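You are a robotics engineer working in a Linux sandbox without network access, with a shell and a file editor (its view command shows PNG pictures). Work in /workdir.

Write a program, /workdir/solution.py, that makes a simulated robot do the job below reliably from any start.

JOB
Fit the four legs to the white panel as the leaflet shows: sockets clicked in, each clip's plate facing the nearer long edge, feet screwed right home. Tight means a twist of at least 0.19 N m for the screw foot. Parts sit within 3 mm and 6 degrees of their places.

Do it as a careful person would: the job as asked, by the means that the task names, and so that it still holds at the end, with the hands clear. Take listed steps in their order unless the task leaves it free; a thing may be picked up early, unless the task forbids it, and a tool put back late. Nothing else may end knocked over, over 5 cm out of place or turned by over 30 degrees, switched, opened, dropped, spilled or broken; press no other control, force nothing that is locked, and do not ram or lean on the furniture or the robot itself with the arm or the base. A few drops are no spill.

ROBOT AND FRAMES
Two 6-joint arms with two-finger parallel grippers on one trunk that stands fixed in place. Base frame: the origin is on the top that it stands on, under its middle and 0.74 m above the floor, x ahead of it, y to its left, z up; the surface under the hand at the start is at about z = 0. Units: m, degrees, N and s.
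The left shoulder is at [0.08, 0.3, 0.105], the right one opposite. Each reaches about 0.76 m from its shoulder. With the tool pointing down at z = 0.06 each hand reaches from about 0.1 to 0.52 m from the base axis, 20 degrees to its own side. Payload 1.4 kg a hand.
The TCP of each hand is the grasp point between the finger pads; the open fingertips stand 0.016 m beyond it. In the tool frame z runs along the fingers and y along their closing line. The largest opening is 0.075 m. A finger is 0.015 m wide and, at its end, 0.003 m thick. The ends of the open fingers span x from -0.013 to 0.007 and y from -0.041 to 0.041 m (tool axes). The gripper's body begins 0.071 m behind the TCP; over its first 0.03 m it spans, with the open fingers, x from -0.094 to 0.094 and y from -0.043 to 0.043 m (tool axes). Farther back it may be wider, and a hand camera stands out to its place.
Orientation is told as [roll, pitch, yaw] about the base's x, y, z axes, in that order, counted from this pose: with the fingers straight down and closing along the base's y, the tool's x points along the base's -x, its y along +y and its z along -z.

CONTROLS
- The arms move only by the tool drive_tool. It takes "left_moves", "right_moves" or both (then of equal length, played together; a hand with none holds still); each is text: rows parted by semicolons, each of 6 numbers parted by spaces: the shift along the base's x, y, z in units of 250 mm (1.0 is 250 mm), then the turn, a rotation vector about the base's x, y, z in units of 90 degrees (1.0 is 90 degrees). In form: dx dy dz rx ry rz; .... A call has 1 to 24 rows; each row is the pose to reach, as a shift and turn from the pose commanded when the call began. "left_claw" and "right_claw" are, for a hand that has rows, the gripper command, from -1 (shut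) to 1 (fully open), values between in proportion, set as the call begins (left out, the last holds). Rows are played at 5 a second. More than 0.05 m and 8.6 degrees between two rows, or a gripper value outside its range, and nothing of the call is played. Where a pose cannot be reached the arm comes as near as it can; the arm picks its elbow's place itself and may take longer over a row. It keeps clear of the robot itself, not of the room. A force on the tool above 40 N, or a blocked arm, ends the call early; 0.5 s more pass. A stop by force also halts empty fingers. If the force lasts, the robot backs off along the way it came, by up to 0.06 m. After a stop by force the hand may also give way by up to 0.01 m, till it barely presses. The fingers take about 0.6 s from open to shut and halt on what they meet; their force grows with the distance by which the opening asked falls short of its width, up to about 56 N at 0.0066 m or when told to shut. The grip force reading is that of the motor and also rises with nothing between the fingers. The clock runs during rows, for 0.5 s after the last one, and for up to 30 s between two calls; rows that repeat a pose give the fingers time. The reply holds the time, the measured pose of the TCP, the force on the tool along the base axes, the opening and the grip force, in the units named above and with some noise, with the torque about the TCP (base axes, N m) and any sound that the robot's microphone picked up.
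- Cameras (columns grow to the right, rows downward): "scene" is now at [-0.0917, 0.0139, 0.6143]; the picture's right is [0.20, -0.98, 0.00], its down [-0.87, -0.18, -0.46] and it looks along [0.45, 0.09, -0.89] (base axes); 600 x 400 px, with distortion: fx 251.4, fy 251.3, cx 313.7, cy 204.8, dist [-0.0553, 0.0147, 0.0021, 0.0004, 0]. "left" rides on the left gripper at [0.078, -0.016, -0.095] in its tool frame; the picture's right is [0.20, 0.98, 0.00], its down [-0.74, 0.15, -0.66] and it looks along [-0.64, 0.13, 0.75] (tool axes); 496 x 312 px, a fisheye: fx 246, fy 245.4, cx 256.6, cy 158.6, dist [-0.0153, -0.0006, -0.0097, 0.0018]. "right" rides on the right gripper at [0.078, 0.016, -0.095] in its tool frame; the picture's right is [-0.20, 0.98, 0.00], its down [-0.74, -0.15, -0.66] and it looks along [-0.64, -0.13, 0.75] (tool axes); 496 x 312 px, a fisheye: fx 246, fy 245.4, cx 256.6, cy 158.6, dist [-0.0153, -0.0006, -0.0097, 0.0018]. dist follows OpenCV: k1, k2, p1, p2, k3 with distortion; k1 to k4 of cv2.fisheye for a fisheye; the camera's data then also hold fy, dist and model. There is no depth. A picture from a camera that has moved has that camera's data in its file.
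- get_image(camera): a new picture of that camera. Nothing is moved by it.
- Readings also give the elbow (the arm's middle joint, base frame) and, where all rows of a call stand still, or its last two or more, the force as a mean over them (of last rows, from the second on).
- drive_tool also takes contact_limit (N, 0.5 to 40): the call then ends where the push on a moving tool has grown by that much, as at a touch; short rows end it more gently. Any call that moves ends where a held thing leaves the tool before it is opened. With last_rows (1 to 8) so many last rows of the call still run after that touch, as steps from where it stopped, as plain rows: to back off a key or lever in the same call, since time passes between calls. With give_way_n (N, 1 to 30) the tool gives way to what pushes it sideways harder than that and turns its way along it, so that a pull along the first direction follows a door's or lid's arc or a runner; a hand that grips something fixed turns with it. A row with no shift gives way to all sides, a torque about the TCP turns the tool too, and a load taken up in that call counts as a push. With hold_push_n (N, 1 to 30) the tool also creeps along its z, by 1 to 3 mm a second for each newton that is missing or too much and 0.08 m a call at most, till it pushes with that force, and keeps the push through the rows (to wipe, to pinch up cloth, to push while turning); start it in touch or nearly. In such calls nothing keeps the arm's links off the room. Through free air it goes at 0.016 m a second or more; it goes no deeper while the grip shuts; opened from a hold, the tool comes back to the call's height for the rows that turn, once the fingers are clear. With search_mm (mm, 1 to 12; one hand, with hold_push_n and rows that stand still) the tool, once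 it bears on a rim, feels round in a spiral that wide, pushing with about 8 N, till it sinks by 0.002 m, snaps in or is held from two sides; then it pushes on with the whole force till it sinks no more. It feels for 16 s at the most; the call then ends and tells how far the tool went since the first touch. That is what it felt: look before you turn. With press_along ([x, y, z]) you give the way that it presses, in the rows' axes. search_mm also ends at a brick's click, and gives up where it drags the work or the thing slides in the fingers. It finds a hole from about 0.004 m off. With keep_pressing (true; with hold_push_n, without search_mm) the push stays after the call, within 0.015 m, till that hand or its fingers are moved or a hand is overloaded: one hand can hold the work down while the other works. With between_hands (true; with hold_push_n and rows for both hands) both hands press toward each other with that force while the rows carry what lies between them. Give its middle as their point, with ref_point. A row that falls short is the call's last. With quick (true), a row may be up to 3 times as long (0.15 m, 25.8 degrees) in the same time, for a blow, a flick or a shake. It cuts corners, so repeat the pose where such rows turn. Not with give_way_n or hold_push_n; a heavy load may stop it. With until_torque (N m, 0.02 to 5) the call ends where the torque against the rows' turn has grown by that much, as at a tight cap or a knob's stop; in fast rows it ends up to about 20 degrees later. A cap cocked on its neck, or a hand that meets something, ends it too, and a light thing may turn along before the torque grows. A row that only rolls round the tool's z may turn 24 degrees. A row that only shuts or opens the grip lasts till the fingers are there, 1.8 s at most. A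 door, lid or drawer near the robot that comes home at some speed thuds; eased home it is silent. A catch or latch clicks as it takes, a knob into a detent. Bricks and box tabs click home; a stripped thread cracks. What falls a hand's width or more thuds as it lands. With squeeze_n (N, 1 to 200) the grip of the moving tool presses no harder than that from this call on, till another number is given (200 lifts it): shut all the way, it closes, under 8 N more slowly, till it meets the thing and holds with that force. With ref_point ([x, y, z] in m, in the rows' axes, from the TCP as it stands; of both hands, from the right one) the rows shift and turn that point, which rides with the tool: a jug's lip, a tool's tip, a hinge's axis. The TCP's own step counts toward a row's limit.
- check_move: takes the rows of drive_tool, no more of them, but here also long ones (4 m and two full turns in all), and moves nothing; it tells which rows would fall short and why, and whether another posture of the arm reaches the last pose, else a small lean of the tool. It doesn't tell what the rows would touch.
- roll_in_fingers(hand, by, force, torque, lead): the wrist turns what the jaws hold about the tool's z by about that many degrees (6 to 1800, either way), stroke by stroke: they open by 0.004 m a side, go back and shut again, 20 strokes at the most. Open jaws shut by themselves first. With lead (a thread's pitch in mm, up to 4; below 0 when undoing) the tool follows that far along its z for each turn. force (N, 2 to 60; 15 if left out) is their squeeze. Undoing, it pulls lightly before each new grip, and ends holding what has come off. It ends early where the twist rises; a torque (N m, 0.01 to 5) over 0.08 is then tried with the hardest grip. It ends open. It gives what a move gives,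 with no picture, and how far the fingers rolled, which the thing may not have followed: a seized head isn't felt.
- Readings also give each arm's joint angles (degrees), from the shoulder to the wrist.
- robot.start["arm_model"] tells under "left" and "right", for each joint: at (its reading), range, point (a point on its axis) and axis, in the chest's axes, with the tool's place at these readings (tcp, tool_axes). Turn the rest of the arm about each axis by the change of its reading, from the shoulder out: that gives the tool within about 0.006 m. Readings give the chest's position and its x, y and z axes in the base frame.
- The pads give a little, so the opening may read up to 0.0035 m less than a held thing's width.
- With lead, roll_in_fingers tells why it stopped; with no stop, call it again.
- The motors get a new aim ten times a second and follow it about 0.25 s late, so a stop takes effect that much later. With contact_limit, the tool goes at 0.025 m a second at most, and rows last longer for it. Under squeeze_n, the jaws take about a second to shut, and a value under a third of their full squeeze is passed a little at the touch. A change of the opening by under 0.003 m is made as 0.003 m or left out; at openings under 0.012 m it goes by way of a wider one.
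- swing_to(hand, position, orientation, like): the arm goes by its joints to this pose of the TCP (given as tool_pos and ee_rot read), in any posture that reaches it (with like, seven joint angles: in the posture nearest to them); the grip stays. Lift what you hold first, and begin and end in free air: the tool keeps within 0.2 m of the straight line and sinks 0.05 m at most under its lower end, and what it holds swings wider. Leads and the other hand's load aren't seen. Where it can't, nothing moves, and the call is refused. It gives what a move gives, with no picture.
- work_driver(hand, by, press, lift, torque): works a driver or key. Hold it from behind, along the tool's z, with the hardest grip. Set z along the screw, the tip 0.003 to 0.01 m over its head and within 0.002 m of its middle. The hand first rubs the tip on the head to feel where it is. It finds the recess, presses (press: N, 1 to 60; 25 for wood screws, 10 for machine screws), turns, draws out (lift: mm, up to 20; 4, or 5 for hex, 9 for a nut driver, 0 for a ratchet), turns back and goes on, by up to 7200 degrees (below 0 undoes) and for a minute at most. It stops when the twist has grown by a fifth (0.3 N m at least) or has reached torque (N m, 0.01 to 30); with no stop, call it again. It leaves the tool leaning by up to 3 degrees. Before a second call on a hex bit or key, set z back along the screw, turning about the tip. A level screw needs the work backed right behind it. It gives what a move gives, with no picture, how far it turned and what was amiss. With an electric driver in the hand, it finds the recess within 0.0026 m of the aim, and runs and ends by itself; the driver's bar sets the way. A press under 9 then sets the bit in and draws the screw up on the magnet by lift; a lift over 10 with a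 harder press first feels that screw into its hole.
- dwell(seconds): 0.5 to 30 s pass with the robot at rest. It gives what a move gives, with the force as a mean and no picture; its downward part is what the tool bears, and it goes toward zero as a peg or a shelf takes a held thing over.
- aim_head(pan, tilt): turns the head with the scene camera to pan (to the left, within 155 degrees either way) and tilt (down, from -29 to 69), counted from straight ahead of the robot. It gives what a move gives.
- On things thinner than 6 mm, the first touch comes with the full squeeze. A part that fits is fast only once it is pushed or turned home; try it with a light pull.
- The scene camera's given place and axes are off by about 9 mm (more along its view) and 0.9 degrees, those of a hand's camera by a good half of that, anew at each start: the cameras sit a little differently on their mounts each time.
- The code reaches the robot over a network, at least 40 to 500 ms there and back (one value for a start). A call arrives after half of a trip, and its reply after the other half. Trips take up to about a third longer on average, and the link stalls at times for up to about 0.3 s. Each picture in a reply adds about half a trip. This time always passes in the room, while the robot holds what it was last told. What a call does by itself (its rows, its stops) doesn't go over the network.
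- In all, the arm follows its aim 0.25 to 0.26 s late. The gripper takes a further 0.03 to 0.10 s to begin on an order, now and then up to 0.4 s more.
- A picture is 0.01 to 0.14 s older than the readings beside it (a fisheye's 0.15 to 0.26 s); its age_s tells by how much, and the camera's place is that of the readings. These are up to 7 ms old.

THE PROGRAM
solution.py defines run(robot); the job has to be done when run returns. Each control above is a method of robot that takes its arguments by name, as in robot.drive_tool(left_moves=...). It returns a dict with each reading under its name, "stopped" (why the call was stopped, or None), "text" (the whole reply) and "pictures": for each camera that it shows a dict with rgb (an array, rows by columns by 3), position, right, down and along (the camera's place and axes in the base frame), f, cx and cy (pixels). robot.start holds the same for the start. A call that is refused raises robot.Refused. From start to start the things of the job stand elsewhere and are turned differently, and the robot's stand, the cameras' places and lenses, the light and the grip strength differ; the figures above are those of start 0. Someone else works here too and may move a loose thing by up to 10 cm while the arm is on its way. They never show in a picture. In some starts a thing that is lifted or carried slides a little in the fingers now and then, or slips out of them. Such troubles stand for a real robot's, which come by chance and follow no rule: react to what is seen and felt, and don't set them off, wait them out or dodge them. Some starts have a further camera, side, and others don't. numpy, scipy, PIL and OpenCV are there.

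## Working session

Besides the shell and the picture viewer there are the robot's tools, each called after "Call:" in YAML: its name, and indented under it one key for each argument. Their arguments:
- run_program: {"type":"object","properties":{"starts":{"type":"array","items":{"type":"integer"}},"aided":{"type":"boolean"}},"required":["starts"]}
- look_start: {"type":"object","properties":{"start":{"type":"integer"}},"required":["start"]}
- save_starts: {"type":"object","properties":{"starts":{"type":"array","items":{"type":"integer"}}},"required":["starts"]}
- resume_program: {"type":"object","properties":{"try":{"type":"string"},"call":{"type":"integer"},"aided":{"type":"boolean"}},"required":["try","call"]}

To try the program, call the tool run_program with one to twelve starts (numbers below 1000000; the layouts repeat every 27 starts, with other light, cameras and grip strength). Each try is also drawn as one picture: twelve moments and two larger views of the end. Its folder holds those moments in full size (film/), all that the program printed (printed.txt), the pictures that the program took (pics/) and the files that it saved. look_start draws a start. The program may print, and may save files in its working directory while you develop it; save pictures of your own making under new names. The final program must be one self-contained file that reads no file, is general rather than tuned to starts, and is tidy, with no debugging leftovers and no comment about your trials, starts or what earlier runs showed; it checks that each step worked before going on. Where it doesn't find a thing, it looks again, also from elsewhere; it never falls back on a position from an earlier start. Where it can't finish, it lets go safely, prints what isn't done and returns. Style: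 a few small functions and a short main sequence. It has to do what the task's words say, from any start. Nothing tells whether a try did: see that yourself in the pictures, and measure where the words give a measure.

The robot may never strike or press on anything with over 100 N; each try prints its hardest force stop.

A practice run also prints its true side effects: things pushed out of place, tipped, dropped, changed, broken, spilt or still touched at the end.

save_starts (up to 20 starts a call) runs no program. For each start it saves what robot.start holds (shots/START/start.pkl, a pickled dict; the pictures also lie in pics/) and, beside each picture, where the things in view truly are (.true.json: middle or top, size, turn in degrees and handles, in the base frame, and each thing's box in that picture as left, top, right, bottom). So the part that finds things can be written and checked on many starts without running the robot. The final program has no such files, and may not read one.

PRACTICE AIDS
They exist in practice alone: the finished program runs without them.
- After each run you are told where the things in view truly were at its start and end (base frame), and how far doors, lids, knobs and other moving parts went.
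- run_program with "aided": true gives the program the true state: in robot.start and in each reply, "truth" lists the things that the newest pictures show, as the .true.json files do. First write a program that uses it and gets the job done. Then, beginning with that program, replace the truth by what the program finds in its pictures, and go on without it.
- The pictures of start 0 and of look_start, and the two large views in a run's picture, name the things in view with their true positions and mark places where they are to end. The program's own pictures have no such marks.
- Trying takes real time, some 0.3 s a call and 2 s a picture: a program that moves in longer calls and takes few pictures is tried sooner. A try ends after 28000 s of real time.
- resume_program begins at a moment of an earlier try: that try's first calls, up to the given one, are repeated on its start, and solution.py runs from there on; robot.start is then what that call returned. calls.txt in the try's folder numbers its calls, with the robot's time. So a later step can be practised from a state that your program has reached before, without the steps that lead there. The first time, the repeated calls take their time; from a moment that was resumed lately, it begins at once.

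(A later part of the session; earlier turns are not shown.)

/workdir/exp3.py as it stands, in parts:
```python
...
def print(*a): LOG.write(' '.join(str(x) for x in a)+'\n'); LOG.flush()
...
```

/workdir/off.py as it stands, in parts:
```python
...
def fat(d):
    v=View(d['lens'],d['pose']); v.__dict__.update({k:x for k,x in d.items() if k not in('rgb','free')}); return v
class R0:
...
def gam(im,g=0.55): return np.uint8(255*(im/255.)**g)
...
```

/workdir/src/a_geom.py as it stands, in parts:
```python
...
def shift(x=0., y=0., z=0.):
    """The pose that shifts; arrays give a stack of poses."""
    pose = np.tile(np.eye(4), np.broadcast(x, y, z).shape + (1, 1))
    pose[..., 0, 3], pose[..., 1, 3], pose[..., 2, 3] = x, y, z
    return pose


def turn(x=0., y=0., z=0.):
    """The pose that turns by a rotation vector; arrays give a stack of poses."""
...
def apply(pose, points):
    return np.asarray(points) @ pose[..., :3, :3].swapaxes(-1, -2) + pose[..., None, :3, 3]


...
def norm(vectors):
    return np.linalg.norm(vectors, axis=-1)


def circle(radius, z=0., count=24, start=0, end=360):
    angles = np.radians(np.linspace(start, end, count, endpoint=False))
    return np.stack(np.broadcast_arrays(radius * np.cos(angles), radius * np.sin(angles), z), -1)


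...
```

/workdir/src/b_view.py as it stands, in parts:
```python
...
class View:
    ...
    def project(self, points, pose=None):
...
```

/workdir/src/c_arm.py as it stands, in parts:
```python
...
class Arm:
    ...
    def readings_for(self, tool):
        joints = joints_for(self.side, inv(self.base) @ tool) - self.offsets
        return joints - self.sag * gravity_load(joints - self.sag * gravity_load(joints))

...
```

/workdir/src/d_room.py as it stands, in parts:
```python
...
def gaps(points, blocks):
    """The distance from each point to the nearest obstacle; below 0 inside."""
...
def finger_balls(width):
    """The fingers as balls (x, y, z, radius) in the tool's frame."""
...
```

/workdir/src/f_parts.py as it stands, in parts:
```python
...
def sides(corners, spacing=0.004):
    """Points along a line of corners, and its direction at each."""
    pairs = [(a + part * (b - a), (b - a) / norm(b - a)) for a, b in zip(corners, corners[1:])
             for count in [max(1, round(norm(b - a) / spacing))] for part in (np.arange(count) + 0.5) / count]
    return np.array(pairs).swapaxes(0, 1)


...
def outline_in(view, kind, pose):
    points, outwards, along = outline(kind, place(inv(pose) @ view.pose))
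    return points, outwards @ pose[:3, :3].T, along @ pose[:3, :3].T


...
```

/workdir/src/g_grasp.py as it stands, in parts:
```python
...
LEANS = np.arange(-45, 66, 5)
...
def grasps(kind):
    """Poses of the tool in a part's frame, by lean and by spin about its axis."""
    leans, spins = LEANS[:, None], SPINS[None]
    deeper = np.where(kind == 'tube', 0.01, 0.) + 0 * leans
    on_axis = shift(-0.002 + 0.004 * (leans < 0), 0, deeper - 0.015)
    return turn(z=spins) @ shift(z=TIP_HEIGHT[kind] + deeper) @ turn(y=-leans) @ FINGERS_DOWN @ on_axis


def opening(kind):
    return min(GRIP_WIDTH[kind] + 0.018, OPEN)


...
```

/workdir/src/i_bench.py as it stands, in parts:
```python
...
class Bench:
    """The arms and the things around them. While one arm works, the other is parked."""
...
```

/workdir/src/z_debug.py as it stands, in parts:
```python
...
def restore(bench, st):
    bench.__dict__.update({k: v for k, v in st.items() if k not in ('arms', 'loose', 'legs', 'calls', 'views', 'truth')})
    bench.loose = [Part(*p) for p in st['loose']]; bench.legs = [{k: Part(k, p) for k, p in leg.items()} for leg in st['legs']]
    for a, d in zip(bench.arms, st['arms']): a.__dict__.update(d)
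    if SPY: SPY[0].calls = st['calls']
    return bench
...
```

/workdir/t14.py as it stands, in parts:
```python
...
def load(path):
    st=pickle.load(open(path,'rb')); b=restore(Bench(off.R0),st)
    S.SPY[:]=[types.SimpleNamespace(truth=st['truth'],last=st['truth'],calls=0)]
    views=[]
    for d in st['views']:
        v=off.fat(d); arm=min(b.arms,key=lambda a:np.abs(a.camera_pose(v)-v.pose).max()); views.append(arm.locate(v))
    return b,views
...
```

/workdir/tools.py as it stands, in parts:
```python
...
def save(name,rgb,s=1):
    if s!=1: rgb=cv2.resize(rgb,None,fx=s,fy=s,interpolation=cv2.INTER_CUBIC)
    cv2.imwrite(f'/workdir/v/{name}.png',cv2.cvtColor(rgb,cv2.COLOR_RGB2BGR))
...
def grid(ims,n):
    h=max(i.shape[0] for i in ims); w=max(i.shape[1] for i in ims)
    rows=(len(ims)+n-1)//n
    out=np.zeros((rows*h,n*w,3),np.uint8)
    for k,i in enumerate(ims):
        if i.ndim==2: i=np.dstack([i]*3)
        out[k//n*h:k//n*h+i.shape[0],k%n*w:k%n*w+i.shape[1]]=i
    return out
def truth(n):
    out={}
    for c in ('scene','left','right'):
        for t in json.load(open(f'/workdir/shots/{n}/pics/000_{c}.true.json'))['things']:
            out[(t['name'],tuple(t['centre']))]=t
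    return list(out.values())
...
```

```bash
cd /workdir; for s in 5 17; do echo == $s; grep -n "screw leg" runs/032_start$s/log.txt | head -2; awk '/screw leg/{f=1} f' runs/032_start$s/log.txt | cut -c1-220 | head -48; done
```

```text
== 5
345:1127 screw leg 0 risk 1.444 left half 60 lean 25 [-46.  18.  81.  55.  -3.  -5.]
367:1328 screw leg 0 risk 1.444 left half 60 lean 25 [-46.  18.  81.  55.  -3.  -5.]
1127 screw leg 0 risk 1.444 left half 60 lean 25 [-46.  18.  81.  55.  -3.  -5.]
1140    stroke 60 -60 18 0 [ 0.07 -0.  ] [ 0.3  0.1 17.2] [-1.5  0.1 -3.8] 
1149    stroke 60 -60 18 0 [0.06 0.04] [-0.6  0.3 15.2] [-1.7  0.5 -4.7] 
1157    stroke 60 -60 18 0 [0.05 0.01] [-1.3  0.4 15.8] [-1.4  0.9 -3.9] 
1165    stroke 60 -60 18 0 [0.03 0.01] [-2.   0.9 13.9] [-1.5  0.3 -4. ] 
1174    stroke 60 -60 18 0 [0.08 0.02] [-1.8  1.5 17.2] [-2.7  1.1 -2.4] 
1182    stroke 60 -60 18 0 [0.03 0.03] [-0.2  1.3 16.3] [-1.8  0.8 -2.8] 
1191    stroke 60 -60 18 0 [0.02 0.02] [-1.  -0.1 14.5] [-1.   0.3 -5. ] 
1200    stroke 60 -60 18 0 [0.05 0.03] [-0.7 -0.5 14.4] [-1.1  0.5 -5.3] 
1208    stroke 60 -60 18 0 [0.06 0.06] [-0.6  1.2 13.9] [-1.9  0.4 -4. ] 
1216    stroke 60 -60 18 0 [0.09 0.13] [-1.9  0.1 16.9] [-1.5  1.3 -3.4] 
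1224    stroke 60 -60 18 0 [0.03 0.11] [-1.1  0.4 16. ] [-2.2  0.2 -3.5] 
1232   clip 0.4117 5.715 [-1.  -0.4 -0.5] c 5/0 f -135/0 s 175/0 t 15/0 z 0.114 rel 210
1237 !! drive_tool stopped in row 6 (left hand): the arm was blocked; the commanded pose is now the measured one
1237 FAILED the hand was stopped while it turned a foot
1328 site foot 0.9301 [ 0.148 -0.006  0.024] tilt 1 | ok off [ 1 -1  5] tilt 0 yaw 135
1328 site foot 0.9297 [ 0.424 -0.088  0.02 ] tilt 0 | ok off [3 2 0] tilt 0 yaw -72
1328 site foot 0.8756 [ 0.23  -0.495  0.023] tilt 2 | ok off [ 6 -1  4] tilt 0 yaw -84
1328 survey
   foot [ 0.148 -0.006  0.024] tilt 1 | ok off [ 1 -1  5] tilt 0 yaw 135
   foot [ 0.424 -0.088  0.02 ] tilt 0 | ok off [3 2 0] tilt 0 yaw -72
   foot [ 0.23  -0.495  0.023] tilt 2 | ok off [ 6 -1  4] tilt 0 yaw -84
1328 screw leg 0 risk 1.444 left half 60 lean 25 [-46.  18.  81.  55.  -3.  -5.]
1340    stroke 60 -60 18 0 [0.12 0.14] [-1.6  2.  22.3] [-7.3  0.5 -3.4] 
1348    stroke 60 -60 18 0 [0.1 0.1] [-1.9  0.9 21.3] [-4.  -0.4 -3.6] 
1356    stroke 60 -60 18 0 [0.08 0.1 ] [-1.7  2.  20.1] [-3.2 -0.2 -4.1] 
1358 !! drive_tool  left hand out of reach, approached as far as the arm can: row 1 (row 1: the arm can't take that pose from this posture; short by 0.0 m and 3.0 degrees
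1366    stroke 60 -60 18 0 [0.06 0.09] [-2.5  1.2 15.9] [-0.8  0.7 -3.3] 
1374    stroke 60 -60 18 0 [0.15 0.08] [-0.7  0.9 16.8] [-1.5  1.5 -3.1] 
1381    stroke 60 -60 18 0 [0.1  0.03] [-0.8  1.1 16.3] [-1.8  0.2 -2.4] 
1389    stroke 60 -60 18 0 [0.1  0.11] [-1.   1.3 16.7] [-1.3  0.4 -2.3] 
1397    stroke 60 -60 18 0 [0.08 0.11] [-1.8  1.  15.2] [-2.   0.3 -3. ] 
1405    stroke 60 -60 18 0 [0.08 0.08] [-0.8  1.4 14.5] [-2.5  0.7 -3.7] 
1413    stroke 60 -60 18 0 [0.1  0.07] [-1.5  0.9 17. ] [-1.7  1.2 -3.5] 
1421    stroke 60 -60 18 0 [0.16 0.06] [-1.   0.4 16.4] [-2.   0.3 -2.7] 
1429   clip 0.407 0.4606 [-1.  -0.7 -0.7] c -1/0 f -9/0 s 171/0 t 147/0 z 0.114 rel 204
1435 !! drive_tool stopped in row 6 (left hand): the arm was blocked; the commanded pose is now the measured one
1435 FAILED the hand was stopped while it turned a foot
1526 site foot 0.9434 [ 0.423 -0.087  0.02 ] tilt 1 | ok off [2 3 1] tilt 0 yaw -72
1526 site foot 0.9345 [ 0.149 -0.006  0.025] tilt 1 | ok off [ 2 -1  6] tilt 0 yaw 135
1526 site foot 0.8769 [ 0.23  -0.495  0.024] tilt 1 | ok off [ 6 -1  5] tilt 0 yaw -84
1526 survey
   foot [ 0.423 -0.087  0.02 ] tilt 1 | ok off [2 3 1] tilt 0 yaw -72
   foot [ 0.149 -0.006  0.025] tilt 1 | ok off [ 2 -1  6] tilt 0 yaw 135
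   foot [ 0.23  -0.495  0.024] tilt 1 | ok off [ 6 -1  5] tilt 0 yaw -84
1526 screw leg 0 risk 1.444 left half 60 lean 25 [-46.  18.  81.  55.  -3.  -5.]
1538    stroke 60 -60 18 0 [0.13 0.11] [-0.7  1.6 19.9] [-3.2  0.2 -3.5] 
1546    stroke 60 -60 18 0 [0.1  0.12] [-0.8  0.6 22. ] [-2.9 -0.3 -4.5] 
== 17
391:1379 screw leg 0 risk 1.944 left half 60 lean 30 [-40.  22.  78.  50.   2.  -0.]
413:1576 screw leg 0 risk 1.944 left half 60 lean 30 [-40.  22.  78.  50.   2.  -0.]
1379 screw leg 0 risk 1.944 left half 60 lean 30 [-40.  22.  78.  50.   2.  -0.]
1390    stroke 60 -60 18 0 [0.05 0.04] [-1.9  0.7 15.1] [-0.7  2.5 -4.8] 
1398    stroke 60 -60 18 0 [0.1  0.05] [ 0.4 -0.7 17. ] [-0.9  1.6 -4.1] 
1406    stroke 60 -60 18 0 [0.05 0.08] [-1.9  0.1 14.6] [-1.5  2.5 -4.5] 
1414    stroke 60 -60 18 0 [0.08 0.04] [-1.7  0.5 14.3] [-1.7  1.4 -4.6] 
1423    stroke 60 -60 18 0 [-0.    0.09] [-1.9  0.7 14.5] [-0.1  1.7 -6.1] 
1431    stroke 60 -60 18 0 [0.06 0.02] [-0.6 -0.8 16.7] [-1.   1.2 -4.3] 
1439    stroke 60 -60 18 0 [0.03 0.04] [-2.1  0.8 15.8] [-1.8  2.  -4. ] 
1447    stroke 60 -60 18 0 [0.07 0.06] [-1.4 -0.7 16.1] [-1.4  1.2 -4.1] 
1455    stroke 60 -60 18 0 [0.05 0.05] [-2.3  0.7 15.2] [-0.6  1.5 -5.4] 
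1464    stroke 60 -60 18 0 [0.09 0.08] [-2.3  0.8 15.1] [-0.8  1.8 -4.1] 
1472    stroke 60 -60 18 0 [0.08 0.07] [-1.3  0.7 16.1] [-1.6  1.9 -3.7] 
1480   clip 0.4556 9.584 [-0.8  0.1  0.8] c 9/0 f -109/0 s -176/0 t -172/0 z 0.114 rel 63
1485 !! drive_tool stopped in row 6 (left hand): the arm was blocked; the commanded pose is now the measured one
1485 FAILED the hand was stopped while it turned a foot
1576 site foot 0.9293 [ 0.159 -0.249  0.026] tilt 1 | ok off [ 5 -1  7] tilt 0 yaw -148
1576 site foot 0.7589 [ 0.433 -0.176  0.021] tilt 1 | ok off [4 0 2] tilt 0 yaw 26
1576 site foot 0.7389 [ 0.428 -0.34   0.023] tilt 5 | ok off [4 0 4] tilt 0 yaw 76
1576 survey
   foot [ 0.159 -0.249  0.026] tilt 1 | ok off [ 5 -1  7] tilt 0 yaw -148
   foot [ 0.433 -0.176  0.021] tilt 1 | ok off [4 0 2] tilt 0 yaw 26
   foot [ 0.428 -0.34   0.023] tilt 5 | ok off [4 0 4] tilt 0 yaw 76
1576 screw leg 0 risk 1.944 left half 60 lean 30 [-40.  22.  78.  50.   2.  -0.]
1589    stroke 60 -60 18 0 [0.15 0.09] [-0.7 -0.3 21.1] [-8.1 -2.3 -4.1] 
1591 !! drive_tool  left hand out of reach, approached as far as the arm can: row 1 (row 1: the arm can't take that pose from this posture; short by 0.0 m and 4.0 degrees
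1598    stroke 60 -60 18 0 [0.1  0.05] [-2.8  1.  15.4] [-0.9  1.7 -3.2] 
1606    stroke 60 -60 18 0 [0.09 0.08] [-2.3  0.6 15.4] [-1.4  1.7 -3.6] 
1614    stroke 60 -60 18 0 [0.06 0.1 ] [-3.   1.  15.9] [-0.6  0.6 -4. ] 
1622    stroke 60 -60 18 0 [0.12 0.02] [-2.1  0.9 15.1] [-2.   1.4 -3.3] 
1630    stroke 60 -60 18 0 [0.06 0.09] [-1.5  0.6 15. ] [-0.8  1.2 -3.8] 
1638    stroke 60 -60 18 0 [0.07 0.16] [-2.   1.4 14. ] [-0.6  2.2 -3.5] 
1646    stroke 60 -60 18 0 [0.08 0.07] [-1.5  1.9 15.7] [-0.7  2.  -4.1] 
1654    stroke 60 -60 18 0 [0.07 0.06] [-2.2  0.4 15.8] [-0.6  1.2 -2.6] 
1662    stroke 60 -60 18 0 [0.13 0.08] [-1.4  1.7 15.1] [-1.   1.3 -3.5] 
1671    stroke 60 -60 18 0 [0.11 0.02] [-1.4  0.6 14.8] [-0.8  1.3 -5.7] 
1679   clip 0.3565 2.549 [-0.2 -0.1  0.7] c 3/0 f 12/0 s 179/0 t -42/0 z 0.114 rel 54
1684 !! drive_tool stopped in row 6 (left hand): the arm was blocked; the commanded pose is now the measured one
1684 FAILED the hand was stopped while it turned a foot
1777 site foot 0.9323 [ 0.158 -0.249  0.025] tilt 2 | ok off [ 4 -1  6] tilt 0 yaw -148
1777 site foot 0.7542 [ 0.428 -0.34   0.024] tilt 3 | ok off [4 0 4] tilt 0 yaw 76
1777 site foot 0.7419 [ 0.434 -0.176  0.02 ] tilt 0 | ok off [4 0 1] tilt 0 yaw 26
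1777 survey
   foot [ 0.158 -0.249  0.025] tilt 2 | ok off [ 4 -1  6] tilt 0 yaw -148
   foot [ 0.428 -0.34   0.024] tilt 3 | ok off [4 0 4] tilt 0 yaw 76
   foot [ 0.434 -0.176  0.02 ] tilt 0 | ok off [4 0 1] tilt 0 yaw 26
1777 screw leg 0 risk 1.944 left half 60 lean 30 [-40.  22.  78.  50.   2.  -0.]
1789    stroke 60 -60 18 0 [0.1  0.07] [-2.1  1.1 20.7] [-3.7  1.  -4.5] 
1798    stroke 60 -60 18 0 [0.15 0.06] [-1.5  1.4 20.5] [-3.4  0.2 -3.3] 
```

```bash
cd /workdir; for s in 0 4; do echo == $s; awk '/leg 3/{f=1} f' runs/032_start$s/log.txt | grep -v "^   \(socket\|tube\|clip\|foot\)\| site " | cut -c1-200 | head -40; done
```

```text
== 0
318 move socket leg 3 risk 4.246 left [0.3024 0.3315 0.0178] direct
319   grasp lean 15 risk 4.246 [ 27.  10. 120.  56.  27.  -3.]
322   look 0.5922 [0.303 0.332 0.021] tilt 30 | ok off [10  3  1] tilt 29 yaw -53
322   grasp lean 15 risk 3.22 [ 26.  10. 118.  58.  27.   1.]
325   look 0.5865 [0.303 0.332 0.021] tilt 30 | ok off [10  3  1] tilt 29 yaw -53
325   grasp lean 15 risk 3.086 [ 26.  10. 119.  57.  27.   1.]
328   look 0.578 [0.303 0.332 0.021] tilt 30 | ok off [10  3  1] tilt 29 yaw -53
328   grasp lean 15 risk 3.758 [ 26.  10. 118.  58.  28.   4.]
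332 FAILED the fingers met something at a socket
426 survey
426 move socket leg 3 risk 3.119 left [0.3023 0.3313 0.0205] direct
428   grasp lean 10 risk 3.119 [ 26.  13. 116.  61.  27.   2.]
431   look 0.5747 [0.302 0.332 0.021] tilt 30 | ok off [9 3 1] tilt 29 yaw -53
431   grasp lean 15 risk 3.182 [ 26.  10. 118.  58.  27.   1.]
434   look 0.59 [0.303 0.332 0.021] tilt 30 | ok off [10  3  1] tilt 29 yaw -53
434   grasp lean 15 risk 3.127 [ 26.  10. 118.  58.  27.   1.]
437   look 0.5734 [0.303 0.332 0.021] tilt 30 | ok off [10  3  1] tilt 29 yaw -53
437   grasp lean 15 risk 3.146 [ 26.  10. 118.  58.  27.   1.]
440 FAILED the fingers met something at a socket
534 survey
534 move socket leg 3 risk 3.15 left [0.3025 0.3319 0.0203] direct
536   grasp lean 10 risk 3.15 [ 26.  13. 116.  60.  27.   2.]
539   look 0.5635 [0.303 0.332 0.021] tilt 30 | ok off [10  3  1] tilt 29 yaw -53
539   grasp lean 15 risk 3.188 [ 26.  10. 118.  58.  27.   1.]
542   look 0.5592 [0.303 0.332 0.021] tilt 30 | ok off [10  3  0] tilt 29 yaw -53
542   grasp lean 15 risk 3.663 [ 26.  10. 118.  58.  28.   4.]
545   look 0.5708 [0.303 0.332 0.021] tilt 30 | ok off [10  3  1] tilt 29 yaw -53
545   grasp lean 15 risk 3.404 [ 26.  10. 118.  58.  28.   4.]
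548 FAILED the fingers met something at a socket
642 survey
642 move socket leg 3 risk 3.058 left [0.3026 0.3316 0.0207] direct
644   grasp lean 10 risk 3.058 [ 26.  13. 116.  60.  27.   2.]
647   look 0.5598 [0.303 0.331 0.02 ] tilt 30 | ok off [10  2  0] tilt 29 yaw -53
647   grasp lean 15 risk 3.315 [ 26.  10. 118.  58.  27.   1.]
650   look 0.5876 [0.303 0.332 0.021] tilt 30 | ok off [10  3  1] tilt 29 yaw -53
650   grasp lean 15 risk 3.643 [ 26.  10. 118.  58.  28.   4.]
653   look 0.5943 [0.303 0.332 0.021] tilt 30 | ok off [10  3  1] tilt 29 yaw -53
653   grasp lean 15 risk 3.519 [ 26.  10. 118.  58.  27.   1.]
656 FAILED the fingers met something at a socket
== 4
300 move socket leg 3 risk 4.921 left [0.2483 0.3774 0.0167] direct
301   grasp lean 20 risk 4.921 [ 31.   7. 122.  63.  16.  20.]
304   look 0.63 [0.249 0.379 0.022] tilt 29 | ok off [12  4  2] tilt 29 yaw -146
304   grasp lean 15 risk 4.161 [ 32.  10. 118.  67.  17.  21.]
307   look 0.5666 [0.249 0.379 0.022] tilt 28 | ok off [12  4  2] tilt 29 yaw -146
307   grasp lean 15 risk 3.869 [ 32.  10. 118.  67.  17.  21.]
310   look 0.5335 [0.249 0.379 0.023] tilt 28 | ok off [12  4  3] tilt 29 yaw -146
310   grasp lean 15 risk 3.854 [ 32.  10. 119.  67.  17.  21.]
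314 FAILED the fingers met something at a socket
407 survey
407 move socket leg 3 risk 4.278 left [0.2486 0.3778 0.0191] direct
409   grasp lean 10 risk 4.278 [ 30.  15. 115.  71.  16.  27.]
412   look 0.6109 [0.249 0.379 0.021] tilt 30 | ok off [12  4  1] tilt 29 yaw -146
412   grasp lean 15 risk 4.712 [ 31.  12. 117.  69.  19.  31.]
415   look 0.611 [0.249 0.379 0.021] tilt 30 | ok off [12  4  1] tilt 29 yaw -146
415   grasp lean 15 risk 4.442 [ 31.  12. 117.  69.  19.  31.]
418   look 0.6149 [0.249 0.379 0.022] tilt 29 | ok off [12  4  2] tilt 29 yaw -146
418   grasp lean 15 risk 4.409 [ 31.  12. 117.  69.  19.  31.]
421 FAILED the fingers met something at a socket
514 survey
514 FAILED no socket can be got to its place
609 survey
609 move socket leg 3 risk 4.562 left [0.2484 0.3777 0.018 ] direct
611   grasp lean 10 risk 4.562 [ 30.  16. 114.  71.  16.  27.]
614   look 0.6317 [0.249 0.379 0.021] tilt 30 | ok off [12  4  1] tilt 29 yaw -146
614   grasp lean 15 risk 4.657 [ 31.  12. 117.  69.  19.  31.]
617   look 0.6207 [0.249 0.379 0.021] tilt 30 | ok off [12  4  2] tilt 29 yaw -146
617   grasp lean 15 risk 4.374 [ 31.  12. 117.  69.  19.  31.]
620   look 0.5747 [0.249 0.38  0.022] tilt 29 | ok off [12  5  2] tilt 29 yaw -146
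620   grasp lean 15 risk 4.324 [ 32.  11. 117.  69.  19.  32.]
623 FAILED the fingers met something at a socket
```

```bash
cd /workdir; cat tools.py off.py; ls runs/032_start0 | head -80; ls runs/032_start0/pics | wc -l; grep -n "socket" runs/032_start0/log.txt | head -30 | cut -c1-180
```

```text
import pickle, cv2, numpy as np, json
def load(n): return pickle.load(open(f'/workdir/shots/{n}/start.pkl','rb'))
def save(name,rgb,s=1):
    if s!=1: rgb=cv2.resize(rgb,None,fx=s,fy=s,interpolation=cv2.INTER_CUBIC)
    cv2.imwrite(f'/workdir/v/{name}.png',cv2.cvtColor(rgb,cv2.COLOR_RGB2BGR))
def rd(p): return cv2.cvtColor(cv2.imread(p),cv2.COLOR_BGR2RGB)
def grid(ims,n):
    h=max(i.shape[0] for i in ims); w=max(i.shape[1] for i in ims)
    rows=(len(ims)+n-1)//n
    out=np.zeros((rows*h,n*w,3),np.uint8)
    for k,i in enumerate(ims):
        if i.ndim==2: i=np.dstack([i]*3)
        out[k//n*h:k//n*h+i.shape[0],k%n*w:k%n*w+i.shape[1]]=i
    return out
def truth(n):
    out={}
    for c in ('scene','left','right'):
        for t in json.load(open(f'/workdir/shots/{n}/pics/000_{c}.true.json'))['things']:
            out[(t['name'],tuple(t['centre']))]=t
    return list(out.values())
def lpic(path):
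    p=json.load(open(path+'.json')); p={k:(np.array(v) if isinstance(v,list) else v) for k,v in p.items()}; p['rgb']=rd(path+'.png'); return p
import solution as S, numpy as np, pickle, tools, cv2
from solution import *
S.DEBUG=print
def fat(d):
    v=View(d['lens'],d['pose']); v.__dict__.update({k:x for k,x in d.items() if k not in('rgb','free')}); return v
class R0:
    start=tools.load(0)
def arm_of(side): return Arm(R0,side)
def data(run):
    D=pickle.load(open(f'runs/{run}/data.pkl','rb')); A={}
    for h,c in D['cal'].items():
        a=A[h]=arm_of(h); a.offsets,a.sag,a.base,a.mount=c
    D['arms']=A
    for k in('close','survey'):
        D[k]=[A[d['who']].locate(fat(d)) if d['who'] in A else fat(d) for d in D[k]]
    return D
def crop(v,c,r=55,s=2,im=None):
    u=v.project([c])[0]; im=v.lens['rgb'] if im is None else im
    M=np.array([[s,0,s*(r-u[0])],[0,s,s*(r-u[1])]]); return cv2.warpAffine(im,M,(2*r*s,2*r*s),flags=cv2.INTER_CUBIC), (lambda uv: uv*s+M[:,2])
def gam(im,g=0.55): return np.uint8(255*(im/255.)**g)
def tilt_of(P): return np.degrees(np.arccos(np.clip(P[2,2],-1,1)))
def centre_of(kind,P): return apply(P,[[0.0065*(kind=='clip'),0,HEIGHT[kind]/2]])[0]
def drawfit(v,kind,P,r=55,s=2):
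    im,f=crop(v,centre_of(kind,P),r,s); im=gam(im,0.7)
    pts=outline_in(v,kind,P)[0]
    for u in f(v.project(apply(P,pts))): cv2.circle(im,tuple(np.int32(u.round())),1,(255,0,0),-1)
    return im
def groups(D):
    G={}
    for v in D['close']: G.setdefault(tuple(v.truth['centre']),[]).append(v)
    return [(KIND[g[0].truth['name']],g[0].truth,g) for g in G.values()]
calls.txt
film
film.png
log.txt
pics
printed.txt
shot_165_pick.pkl
shot_178_load.pkl
shot_183_load.pkl
shot_204_fitted0.pkl
shot_215_pick.pkl
shot_229_load.pkl
shot_234_load.pkl
shot_267_fitted1.pkl
shot_278_pick.pkl
shot_289_load.pkl
shot_294_load.pkl
shot_317_fitted2.pkl
shot_328_pick.pkl
shot_437_pick.pkl
shot_545_pick.pkl
shot_653_pick.pkl
solution.py
state_154.pkl
state_205.pkl
state_268.pkl
state_318.pkl
survey_153.pkl
survey_426.pkl
survey_534.pkl
survey_642.pkl
328
13:153 site socket 0.7605 [0.278 0.626 0.034] tilt 1 | ok off [13  6  0] tilt 0 yaw -90
14:153 site socket 0.7471 [0.369 0.475 0.035] tilt 1 | ok off [12  2  1] tilt 0 yaw 44
15:153 site socket 0.7301 [0.18  0.426 0.02 ] tilt 1 | ok off [11  6  0] tilt 0 yaw 172
19:153 site socket 0.5073 [0.302 0.331 0.018] tilt 31 | ok off [ 9  2 -2] tilt 29 yaw -53
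30:   socket [0.278 0.626 0.034] tilt 1 | ok off [13  6  0] tilt 0 yaw -90
31:   socket [0.369 0.475 0.035] tilt 1 | ok off [12  2  1] tilt 0 yaw 44
32:   socket [0.18  0.426 0.02 ] tilt 1 | ok off [11  6  0] tilt 0 yaw 172
36:   socket [0.302 0.331 0.018] tilt 31 | ok off [ 9  2 -2] tilt 29 yaw -53
38:154 move socket leg 0 risk 1.827 left [0.3692 0.4753 0.0346] direct
59:205 move socket leg 1 risk 1.72 left [0.2781 0.6258 0.0339] direct
84:268 move socket leg 2 risk 1.747 left [0.1802 0.4258 0.0195] direct
106:318 move socket leg 3 risk 4.246 left [0.3024 0.3315 0.0178] direct
114:332 FAILED the fingers met something at a socket
127:426 site socket 0.4318 [0.302 0.331 0.021] tilt 29 | ok off [9 2 0] tilt 29 yaw -53
141:   socket [0.302 0.331 0.021] tilt 29 | ok off [9 2 0] tilt 29 yaw -53
142:426 move socket leg 3 risk 3.119 left [0.3023 0.3313 0.0205] direct
150:440 FAILED the fingers met something at a socket
163:534 site socket 0.426 [0.302 0.332 0.02 ] tilt 29 | ok off [10  3  0] tilt 29 yaw -53
177:   socket [0.302 0.332 0.02 ] tilt 29 | ok off [10  3  0] tilt 29 yaw -53
178:534 move socket leg 3 risk 3.15 left [0.3025 0.3319 0.0203] direct
186:548 FAILED the fingers met something at a socket
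199:642 site socket 0.4243 [0.303 0.332 0.021] tilt 29 | ok off [10  3  1] tilt 29 yaw -53
213:   socket [0.303 0.332 0.021] tilt 29 | ok off [10  3  1] tilt 29 yaw -53
214:642 move socket leg 3 risk 3.058 left [0.3026 0.3316 0.0207] direct
222:656 FAILED the fingers met something at a socket
```

```bash
cd /workdir; sed -n 326,336p runs/032_start0/calls.txt | cut -c1-330; cat > t40.py <<'E'
from off import *
ims=[]
for run,c in (('032_start0',328),('032_start4',310)):
    D=pickle.load(open(f'runs/{run}/shot_{c}_pick.pkl','rb'))
    for d in D['views'][::2]:
        v=fat(d); im=gam(v.lens['rgb'],0.7).copy()
        pts=outline_in(v,D['kind'],D['pose'])[0]
        for u in v.project(apply(D['pose'],pts)): cv2.circle(im,tuple(np.int32(u.round())),1,(255,0,0),-1)
        ims.append(cv2.resize(im,None,fx=1.5,fy=1.5))
    print(D['pose'].round(3)); print([ (t['name'],t['centre'],t.get('size')) for t in D['truth']])
tools.save('a',tools.grid(ims,2))
E
python t40.py
```

```text
326 365.2 s drive_tool
327 366.0 s drive_tool
328 366.1 s get_image
329 367.4 s drive_tool
330 368.2 s drive_tool
331 369.0 s drive_tool
332 369.8 s drive_tool
333 370.9 s drive_tool
334 371.9 s drive_tool
335 372.7 s drive_tool
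336 373.5 s drive_tool
[[ 0.987 -0.107  0.117  0.3  ]
 [ 0.037  0.874  0.484  0.323]
 [-0.154 -0.474  0.867  0.004]
 [ 0.     0.     0.     1.   ]]
[('leg tube', [0.125, 0.189, 0.048], [0.032, 0.032, 0.095]), ('plinth clip', [0.259, -0.095, 0.035], [0.044, 0.048, 0.018]), ('leg tube', [0.393, 0.677, 0.048], [0.032, 0.032, 0.095]), ('plinth clip', [0.262, -0.171, 0.035], [0.044, 0.048, 0.018]), ('plinth clip', [0.259, -0.245, 0.035], [0.044, 0.048, 0.018]), ('leg tube', [0.482, 0.544, 0.048], [0.032, 0.032, 0.095]), ('plinth clip', [0.287, -0.333, 0.038], [0.044, 0.048, 0.018]), ('leg socket', [0.293, 0.329, 0.02], [0.054, 0.054, 0.04]), ('screw foot', [0.409, -0.085, 0.02], [0.051, 0.051, 0.038]), ('leg socket', [0.265, 0.05, 0.027], [0.054, 0.054, 0.04]), ('screw foot', [0.209, -0.016, 0.019], [0.051, 0.051, 0.038]), ('leg socket', [0.405, 0.05, 0.027], [0.054, 0.054, 0.04]), ('screw foot', [0.435, -0.28, 0.019], [0.051, 0.051, 0.038]), ('leg socket', [0.405, 0.25, 0.026], [0.054, 0.054, 0.04]), ('screw foot', [0.369, -0.441, 0.019], [0.051, 0.051, 0.038])]
[[ 0.963 -0.083  0.258  0.244]
 [-0.028  0.916  0.4    0.371]
 [-0.269 -0.392  0.88   0.005]
 [ 0.     0.     0.     1.   ]]
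[('leg tube', [0.073, 0.478, 0.048], [0.032, 0.032, 0.095]), ('plinth clip', [0.277, -0.048, 0.035], [0.044, 0.048, 0.018]), ('leg tube', [0.366, 0.472, 0.048], [0.032, 0.032, 0.095]), ('plinth clip', [0.253, -0.133, 0.035], [0.044, 0.048, 0.018]), ('leg tube', [0.294, 0.764, 0.048], [0.032, 0.032, 0.095]), ('plinth clip', [0.209, -0.195, 0.035], [0.044, 0.048, 0.018]), ('leg tube', [0.461, 0.581, 0.048], [0.032, 0.032, 0.095]), ('plinth clip', [0.199, -0.262, 0.039], [0.044, 0.048, 0.018]), ('leg socket', [0.237, 0.375, 0.02], [0.054, 0.054, 0.04]), ('screw foot', [0.321, 0.029, 0.019], [0.051, 0.051, 0.038]), ('leg socket', [0.355, 0.1, 0.026], [0.054, 0.054, 0.04]), ('screw foot', [0.107, 0.119, 0.019], [0.051, 0.051, 0.038]), ('leg socket', [0.215, 0.1, 0.026], [0.054, 0.054, 0.04]), ('screw foot', [0.45, -0.223, 0.019], [0.051, 0.051, 0.038]), ('leg socket', [0.355, 0.3, 0.026], [0.054, 0.054, 0.04]), ('screw foot', [0.258, -0.345, 0.019], [0.051, 0.051, 0.038])]
```

View /workdir/v/a.png

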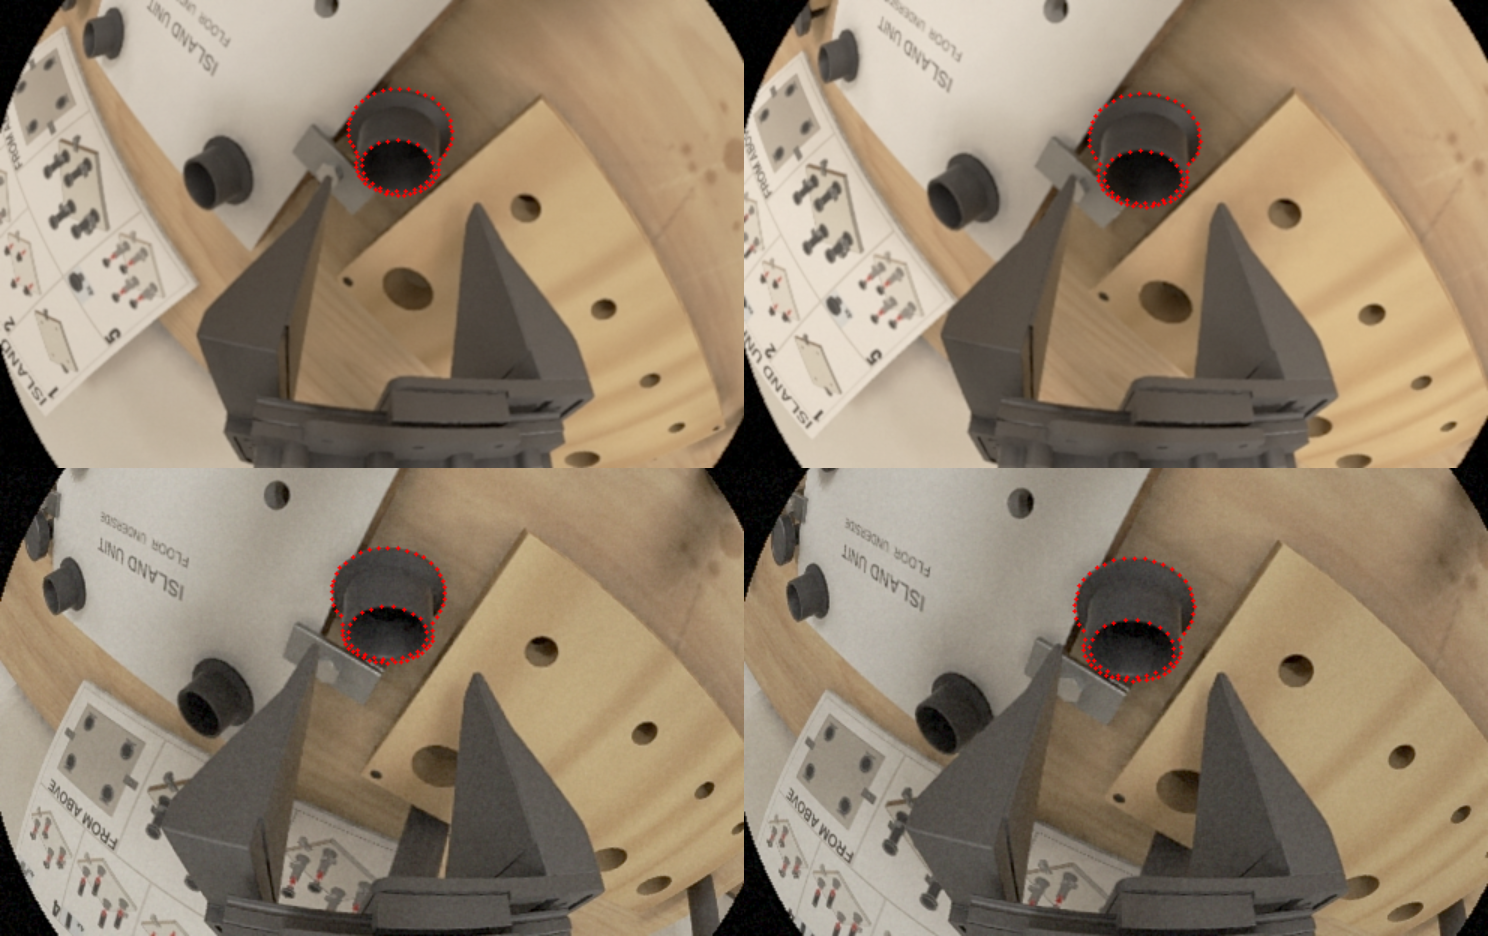

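View /workdir/runs/032_start0/film.png

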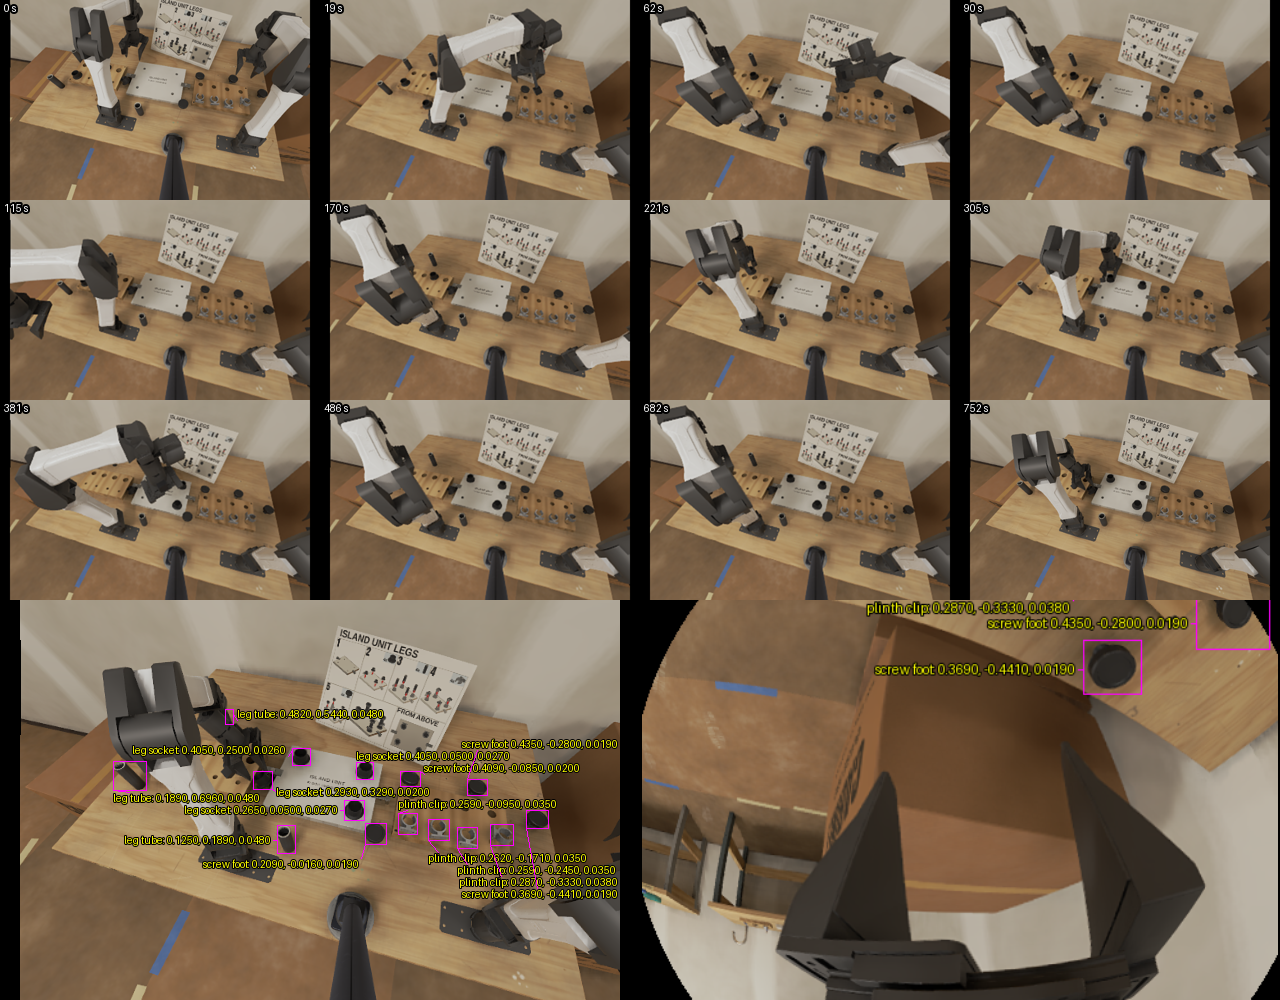

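```bash
cd /workdir; cat t15.py; python - <<'E'
import tools
for n in range(27):
    try: T=tools.truth(n)
    except Exception as e: print(n,e); continue
    print(n,[ (t['name'][-4:],t['centre'],t['tilt']) for t in T if t['name'] in('leg socket','plinth clip') and t['centre'][2]<0.03] )
print(set(t['name'] for t in tools.truth(0)))
E
```

```text
import solution as S, tools, off, numpy as np, sys, time, pickle, os
from solution import *
def layout(n):
    st=tools.load(n); b=Bench(off.R0); T=tools.truth(n)
    p=st['pictures']['scene']; b.panel=find_panel(View(p,given_pose(p)))
    if b.panel is None: return None
    b.panel=shift(0.335 if b.panel[0,3]>0.315 else 0.285,np.round(b.panel[1,3]/0.05)*0.05,0.018)
    b.fixed=panel_blocks(b.panel); rng=np.random.default_rng(n)
    for t in T:
        if t['name']=='leaflet':
            yaw=t['yaw']+90; F=shift(*t['centre'][:2])@turn(z=yaw)@shift(-0.0965)
            b.fixed+=[block(*place(F@shift(0.15+z/2))[:2],z+0.055,0.155,0.215,yaw=yaw) for z in np.arange(0,0.25,0.055)]
        elif t['name'] in KIND:
            k=KIND[t['name']]; a=rng.uniform(0,2*np.pi)
            b.loose.append(Part(k,shift(*t['centre'])@turn(t['tilt']*np.cos(a),t['tilt']*np.sin(a))@turn(z=t['yaw']-90)@shift(-0.0065*(k=='clip'),0,-HEIGHT[k]/2)))
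    return b
if __name__=='__main__':
  for n in map(int,sys.argv[1:]):
    b=layout(n)
    if b is None: print(n,'no panel'); continue
    t=time.time(); out=[]; log=[]; S.DEBUG=lambda *a,**k: log.append(a)
    for kind in KINDS:
        out.append('|')
        for leg in range(4):
            if not any(p.kind==kind for p in b.loose): b.legs[leg][kind]=Part(kind,b.hole(leg)@shift(z=SEAT[kind])); out.append('-'); continue
            for k in range(3):
                try: arm,part,put,spot=next_move(b,kind,leg)
                except Failed as e: out.append('FAIL'); b.legs[leg][kind]=Part(kind,b.hole(leg)@shift(z=SEAT[kind])); break
                out.append('%s%s%.0f'%(arm.side[0],'' if spot is None else '>',log[-1][5]))
                if spot is None: b.loose.remove(part); b.legs[leg][kind]=Part(kind,b.hole(leg)@shift(z=SEAT[kind])); break
                part.pose=spot
    print(n,place(b.panel)[:2].round(2),' '.join(out),'%.0fs'%(time.time()-t),flush=True)
0 [('cket', [0.293, 0.329, 0.02], 29)]
1 [('cket', [0.136, 0.652, 0.02], 0), ('cket', [0.217, 0.75, 0.02], 0)]
2 [('cket', [0.194, 0.376, 0.02], 0), ('cket', [0.157, 0.47, 0.02], 0), ('cket', [0.264, 0.662, 0.02], 0)]
3 [('cket', [0.425, 0.642, 0.02], 0), ('cket', [0.383, 0.812, 0.02], 0)]
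4 [('cket', [0.237, 0.375, 0.02], 29), ('cket', [0.387, 0.579, 0.02], 0)]
5 [('cket', [0.231, 0.291, 0.022], 37), ('cket', [0.392, 0.537, 0.02], 0)]
6 [('cket', [0.429, 0.379, 0.02], 0), ('cket', [0.437, 0.512, 0.02], 29), ('cket', [0.35, 0.682, 0.021], 33)]
7 [('cket', [0.206, 0.593, 0.022], 37), ('cket', [0.172, 0.688, 0.02], 0), ('cket', [0.233, 0.815, 0.02], 0)]
8 [('cket', [0.206, 0.381, 0.022], 36), ('cket', [0.164, 0.533, 0.02], 0), ('cket', [0.191, 0.618, 0.02], 29), ('cket', [0.261, 0.689, 0.02], 0)]
9 [('cket', [0.18, 0.438, 0.02], 0), ('cket', [0.17, 0.572, 0.02], 0), ('cket', [0.244, 0.677, 0.023], 38)]
10 [('cket', [0.107, 0.464, 0.02], 0), ('cket', [0.134, 0.543, 0.02], 0), ('cket', [0.221, 0.644, 0.02], 0)]
11 [('cket', [0.206, 0.389, 0.022], 36), ('cket', [0.17, 0.499, 0.02], 0), ('cket', [0.249, 0.71, 0.02], 0)]
12 [('cket', [0.414, 0.542, 0.022], 35)]
13 [('cket', [0.167, 0.539, 0.02], 0), ('cket', [0.268, 0.818, 0.02], 0)]
14 [('cket', [0.278, 0.33, 0.02], 0), ('cket', [0.206, 0.43, 0.022], 36), ('cket', [0.169, 0.625, 0.02], 0)]
15 [('cket', [0.15, 0.447, 0.021], 31), ('cket', [0.122, 0.573, 0.02], 0), ('cket', [0.15, 0.701, 0.021], 31)]
16 [('cket', [0.191, 0.433, 0.02], 0), ('cket', [0.157, 0.541, 0.02], 0), ('cket', [0.225, 0.706, 0.02], 0)]
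17 [('cket', [0.196, 0.331, 0.02], 29), ('cket', [0.205, 0.417, 0.022], 35)]
18 [('cket', [0.225, 0.392, 0.022], 37), ('cket', [0.172, 0.552, 0.02], 0)]
19 [('cket', [0.207, 0.462, 0.022], 37), ('cket', [0.274, 0.789, 0.02], 30)]
20 [('cket', [0.171, 0.469, 0.02], 0), ('cket', [0.17, 0.579, 0.02], 0), ('cket', [0.232, 0.682, 0.021], 33)]
21 [('cket', [0.364, 0.412, 0.022], 36), ('cket', [0.151, 0.675, 0.021], 31)]
22 [('cket', [0.192, 0.603, 0.02], 0), ('cket', [0.193, 0.695, 0.02], 0), ('cket', [0.316, 0.811, 0.02], 0)]
23 [('cket', [0.16, 0.502, 0.02], 0), ('cket', [0.171, 0.592, 0.02], 0), ('cket', [0.209, 0.688, 0.02], 0)]
24 [('cket', [0.166, 0.332, 0.02], 0), ('cket', [0.165, 0.451, 0.02], 0), ('cket', [0.415, 0.516, 0.022], 35)]
25 [('cket', [0.19, 0.386, 0.02], 0), ('cket', [0.159, 0.48, 0.02], 0), ('cket', [0.198, 0.598, 0.02], 0), ('cket', [0.237, 0.695, 0.02], 0)]
26 [('cket', [0.238, 0.328, 0.02], 29), ('cket', [0.167, 0.473, 0.02], 0)]
{'screw foot', 'plinth clip', 'leg tube', 'leaflet', 'leg socket'}
```

```bash
cd /workdir; cat > t41.py <<'E'
from off import *
ims=[]
for run,c,st,j in (('032_start0',328,318,[26,10,118,58,28,4]),('032_start4',310,300,[32,10,119,67,17,21])):
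    D=pickle.load(open(f'runs/{run}/shot_{c}_pick.pkl','rb'))
    b=restore(Bench(R0),pickle.load(open(f'runs/{run}/state_{st}.pkl','rb'))); arm=b.arms[0]
    tools_=(D['pose']@grasps('socket')).reshape(-1,4,4); J=arm.readings_for(tools_)
    k=np.nanargmin(np.nan_to_num(norm(J-j),nan=999)); T=tools_[k]; print(J[k].round(),LEANS[k//36]); print(T.round(3))
    B=finger_balls(opening('socket')); P=apply(T,B[:,:3]); low=P[:,2]-B[:,3]
    print(np.c_[B[:,:3],P,low,gaps(P,b.fixed)-B[:,3]][low<0.04].round(3))
    v=fat(D['views'][0]); im=cv2.resize(gam(v.lens['rgb'],0.7),None,fx=2,fy=2)
    for p,l in zip(P,low):
        if l<0.035:
            u=v.project([[p[0],p[1],l]])[0]*2; cv2.circle(im,tuple(np.int32(u)),3,(255,0,0) if l<0.027 else (0,0,255),-1)
    for x,y,top,hx,hy,r,yaw in b.fixed[:3]:
        c_=apply(shift(x,y,top)@turn(z=np.degrees(yaw)),[[hx,hy,0],[-hx,hy,0],[-hx,-hy,0],[hx,-hy,0],[hx,hy,0]])
        for u in v.project(sides(c_)[0])*2: cv2.circle(im,tuple(np.int32(u)),1,(0,255,0),-1)
    ims.append(im[:500,200:800])
tools.save('a',tools.grid(ims,2))
E
python t41.py
```

```text
[ 26.  10. 118.  58.  28.   4.] 15
[[-0.952 -0.277  0.133  0.303]
 [-0.307  0.854 -0.419  0.341]
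 [ 0.002 -0.44  -0.898  0.037]
 [ 0.     0.     0.     1.   ]]
[[ 0.006 -0.03   0.016  0.308  0.307  0.036  0.034  0.017]
 [ 0.    -0.03   0.016  0.313  0.308  0.036  0.034  0.013]
 [ 0.006  0.03   0.016  0.292  0.358  0.009  0.008  0.008]
 [ 0.     0.03   0.016  0.296  0.359  0.009  0.008  0.008]
 [ 0.005  0.031  0.     0.29   0.366  0.023  0.021  0.021]
 [-0.004  0.031  0.     0.298  0.368  0.023  0.021  0.021]
 [-0.012  0.031  0.     0.306  0.371  0.023  0.021  0.021]
 [ 0.002  0.034 -0.02   0.29   0.378  0.04   0.034  0.034]
 [-0.009  0.034 -0.02   0.299  0.381  0.04   0.034  0.034]
 [-0.019  0.034 -0.02   0.309  0.384  0.04   0.034  0.034]
 [-0.03   0.034 -0.02   0.319  0.387  0.04   0.034  0.034]]
[ 32.  10. 119.  67.  17.  21.] 15
[[-0.968 -0.249 -0.007  0.252]
 [-0.231  0.907 -0.352  0.386]
 [ 0.094 -0.339 -0.936  0.039]
 [ 0.     0.     0.     1.   ]]
[[ 0.006 -0.03   0.016  0.254  0.352  0.035  0.033  0.015]
 [ 0.    -0.03   0.016  0.259  0.353  0.034  0.033  0.015]
 [ 0.006  0.03   0.016  0.239  0.407  0.015  0.013  0.013]
 [ 0.     0.03   0.016  0.244  0.408  0.014  0.013  0.013]
 [ 0.005  0.031  0.     0.24   0.413  0.029  0.027  0.027]
 [-0.004  0.031  0.     0.248  0.415  0.028  0.026  0.026]
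 [-0.012  0.031  0.     0.257  0.417  0.028  0.025  0.025]
 [-0.019  0.034 -0.02   0.262  0.429  0.045  0.039  0.032]
 [-0.03   0.034 -0.02   0.272  0.431  0.044  0.038  0.031]]
```

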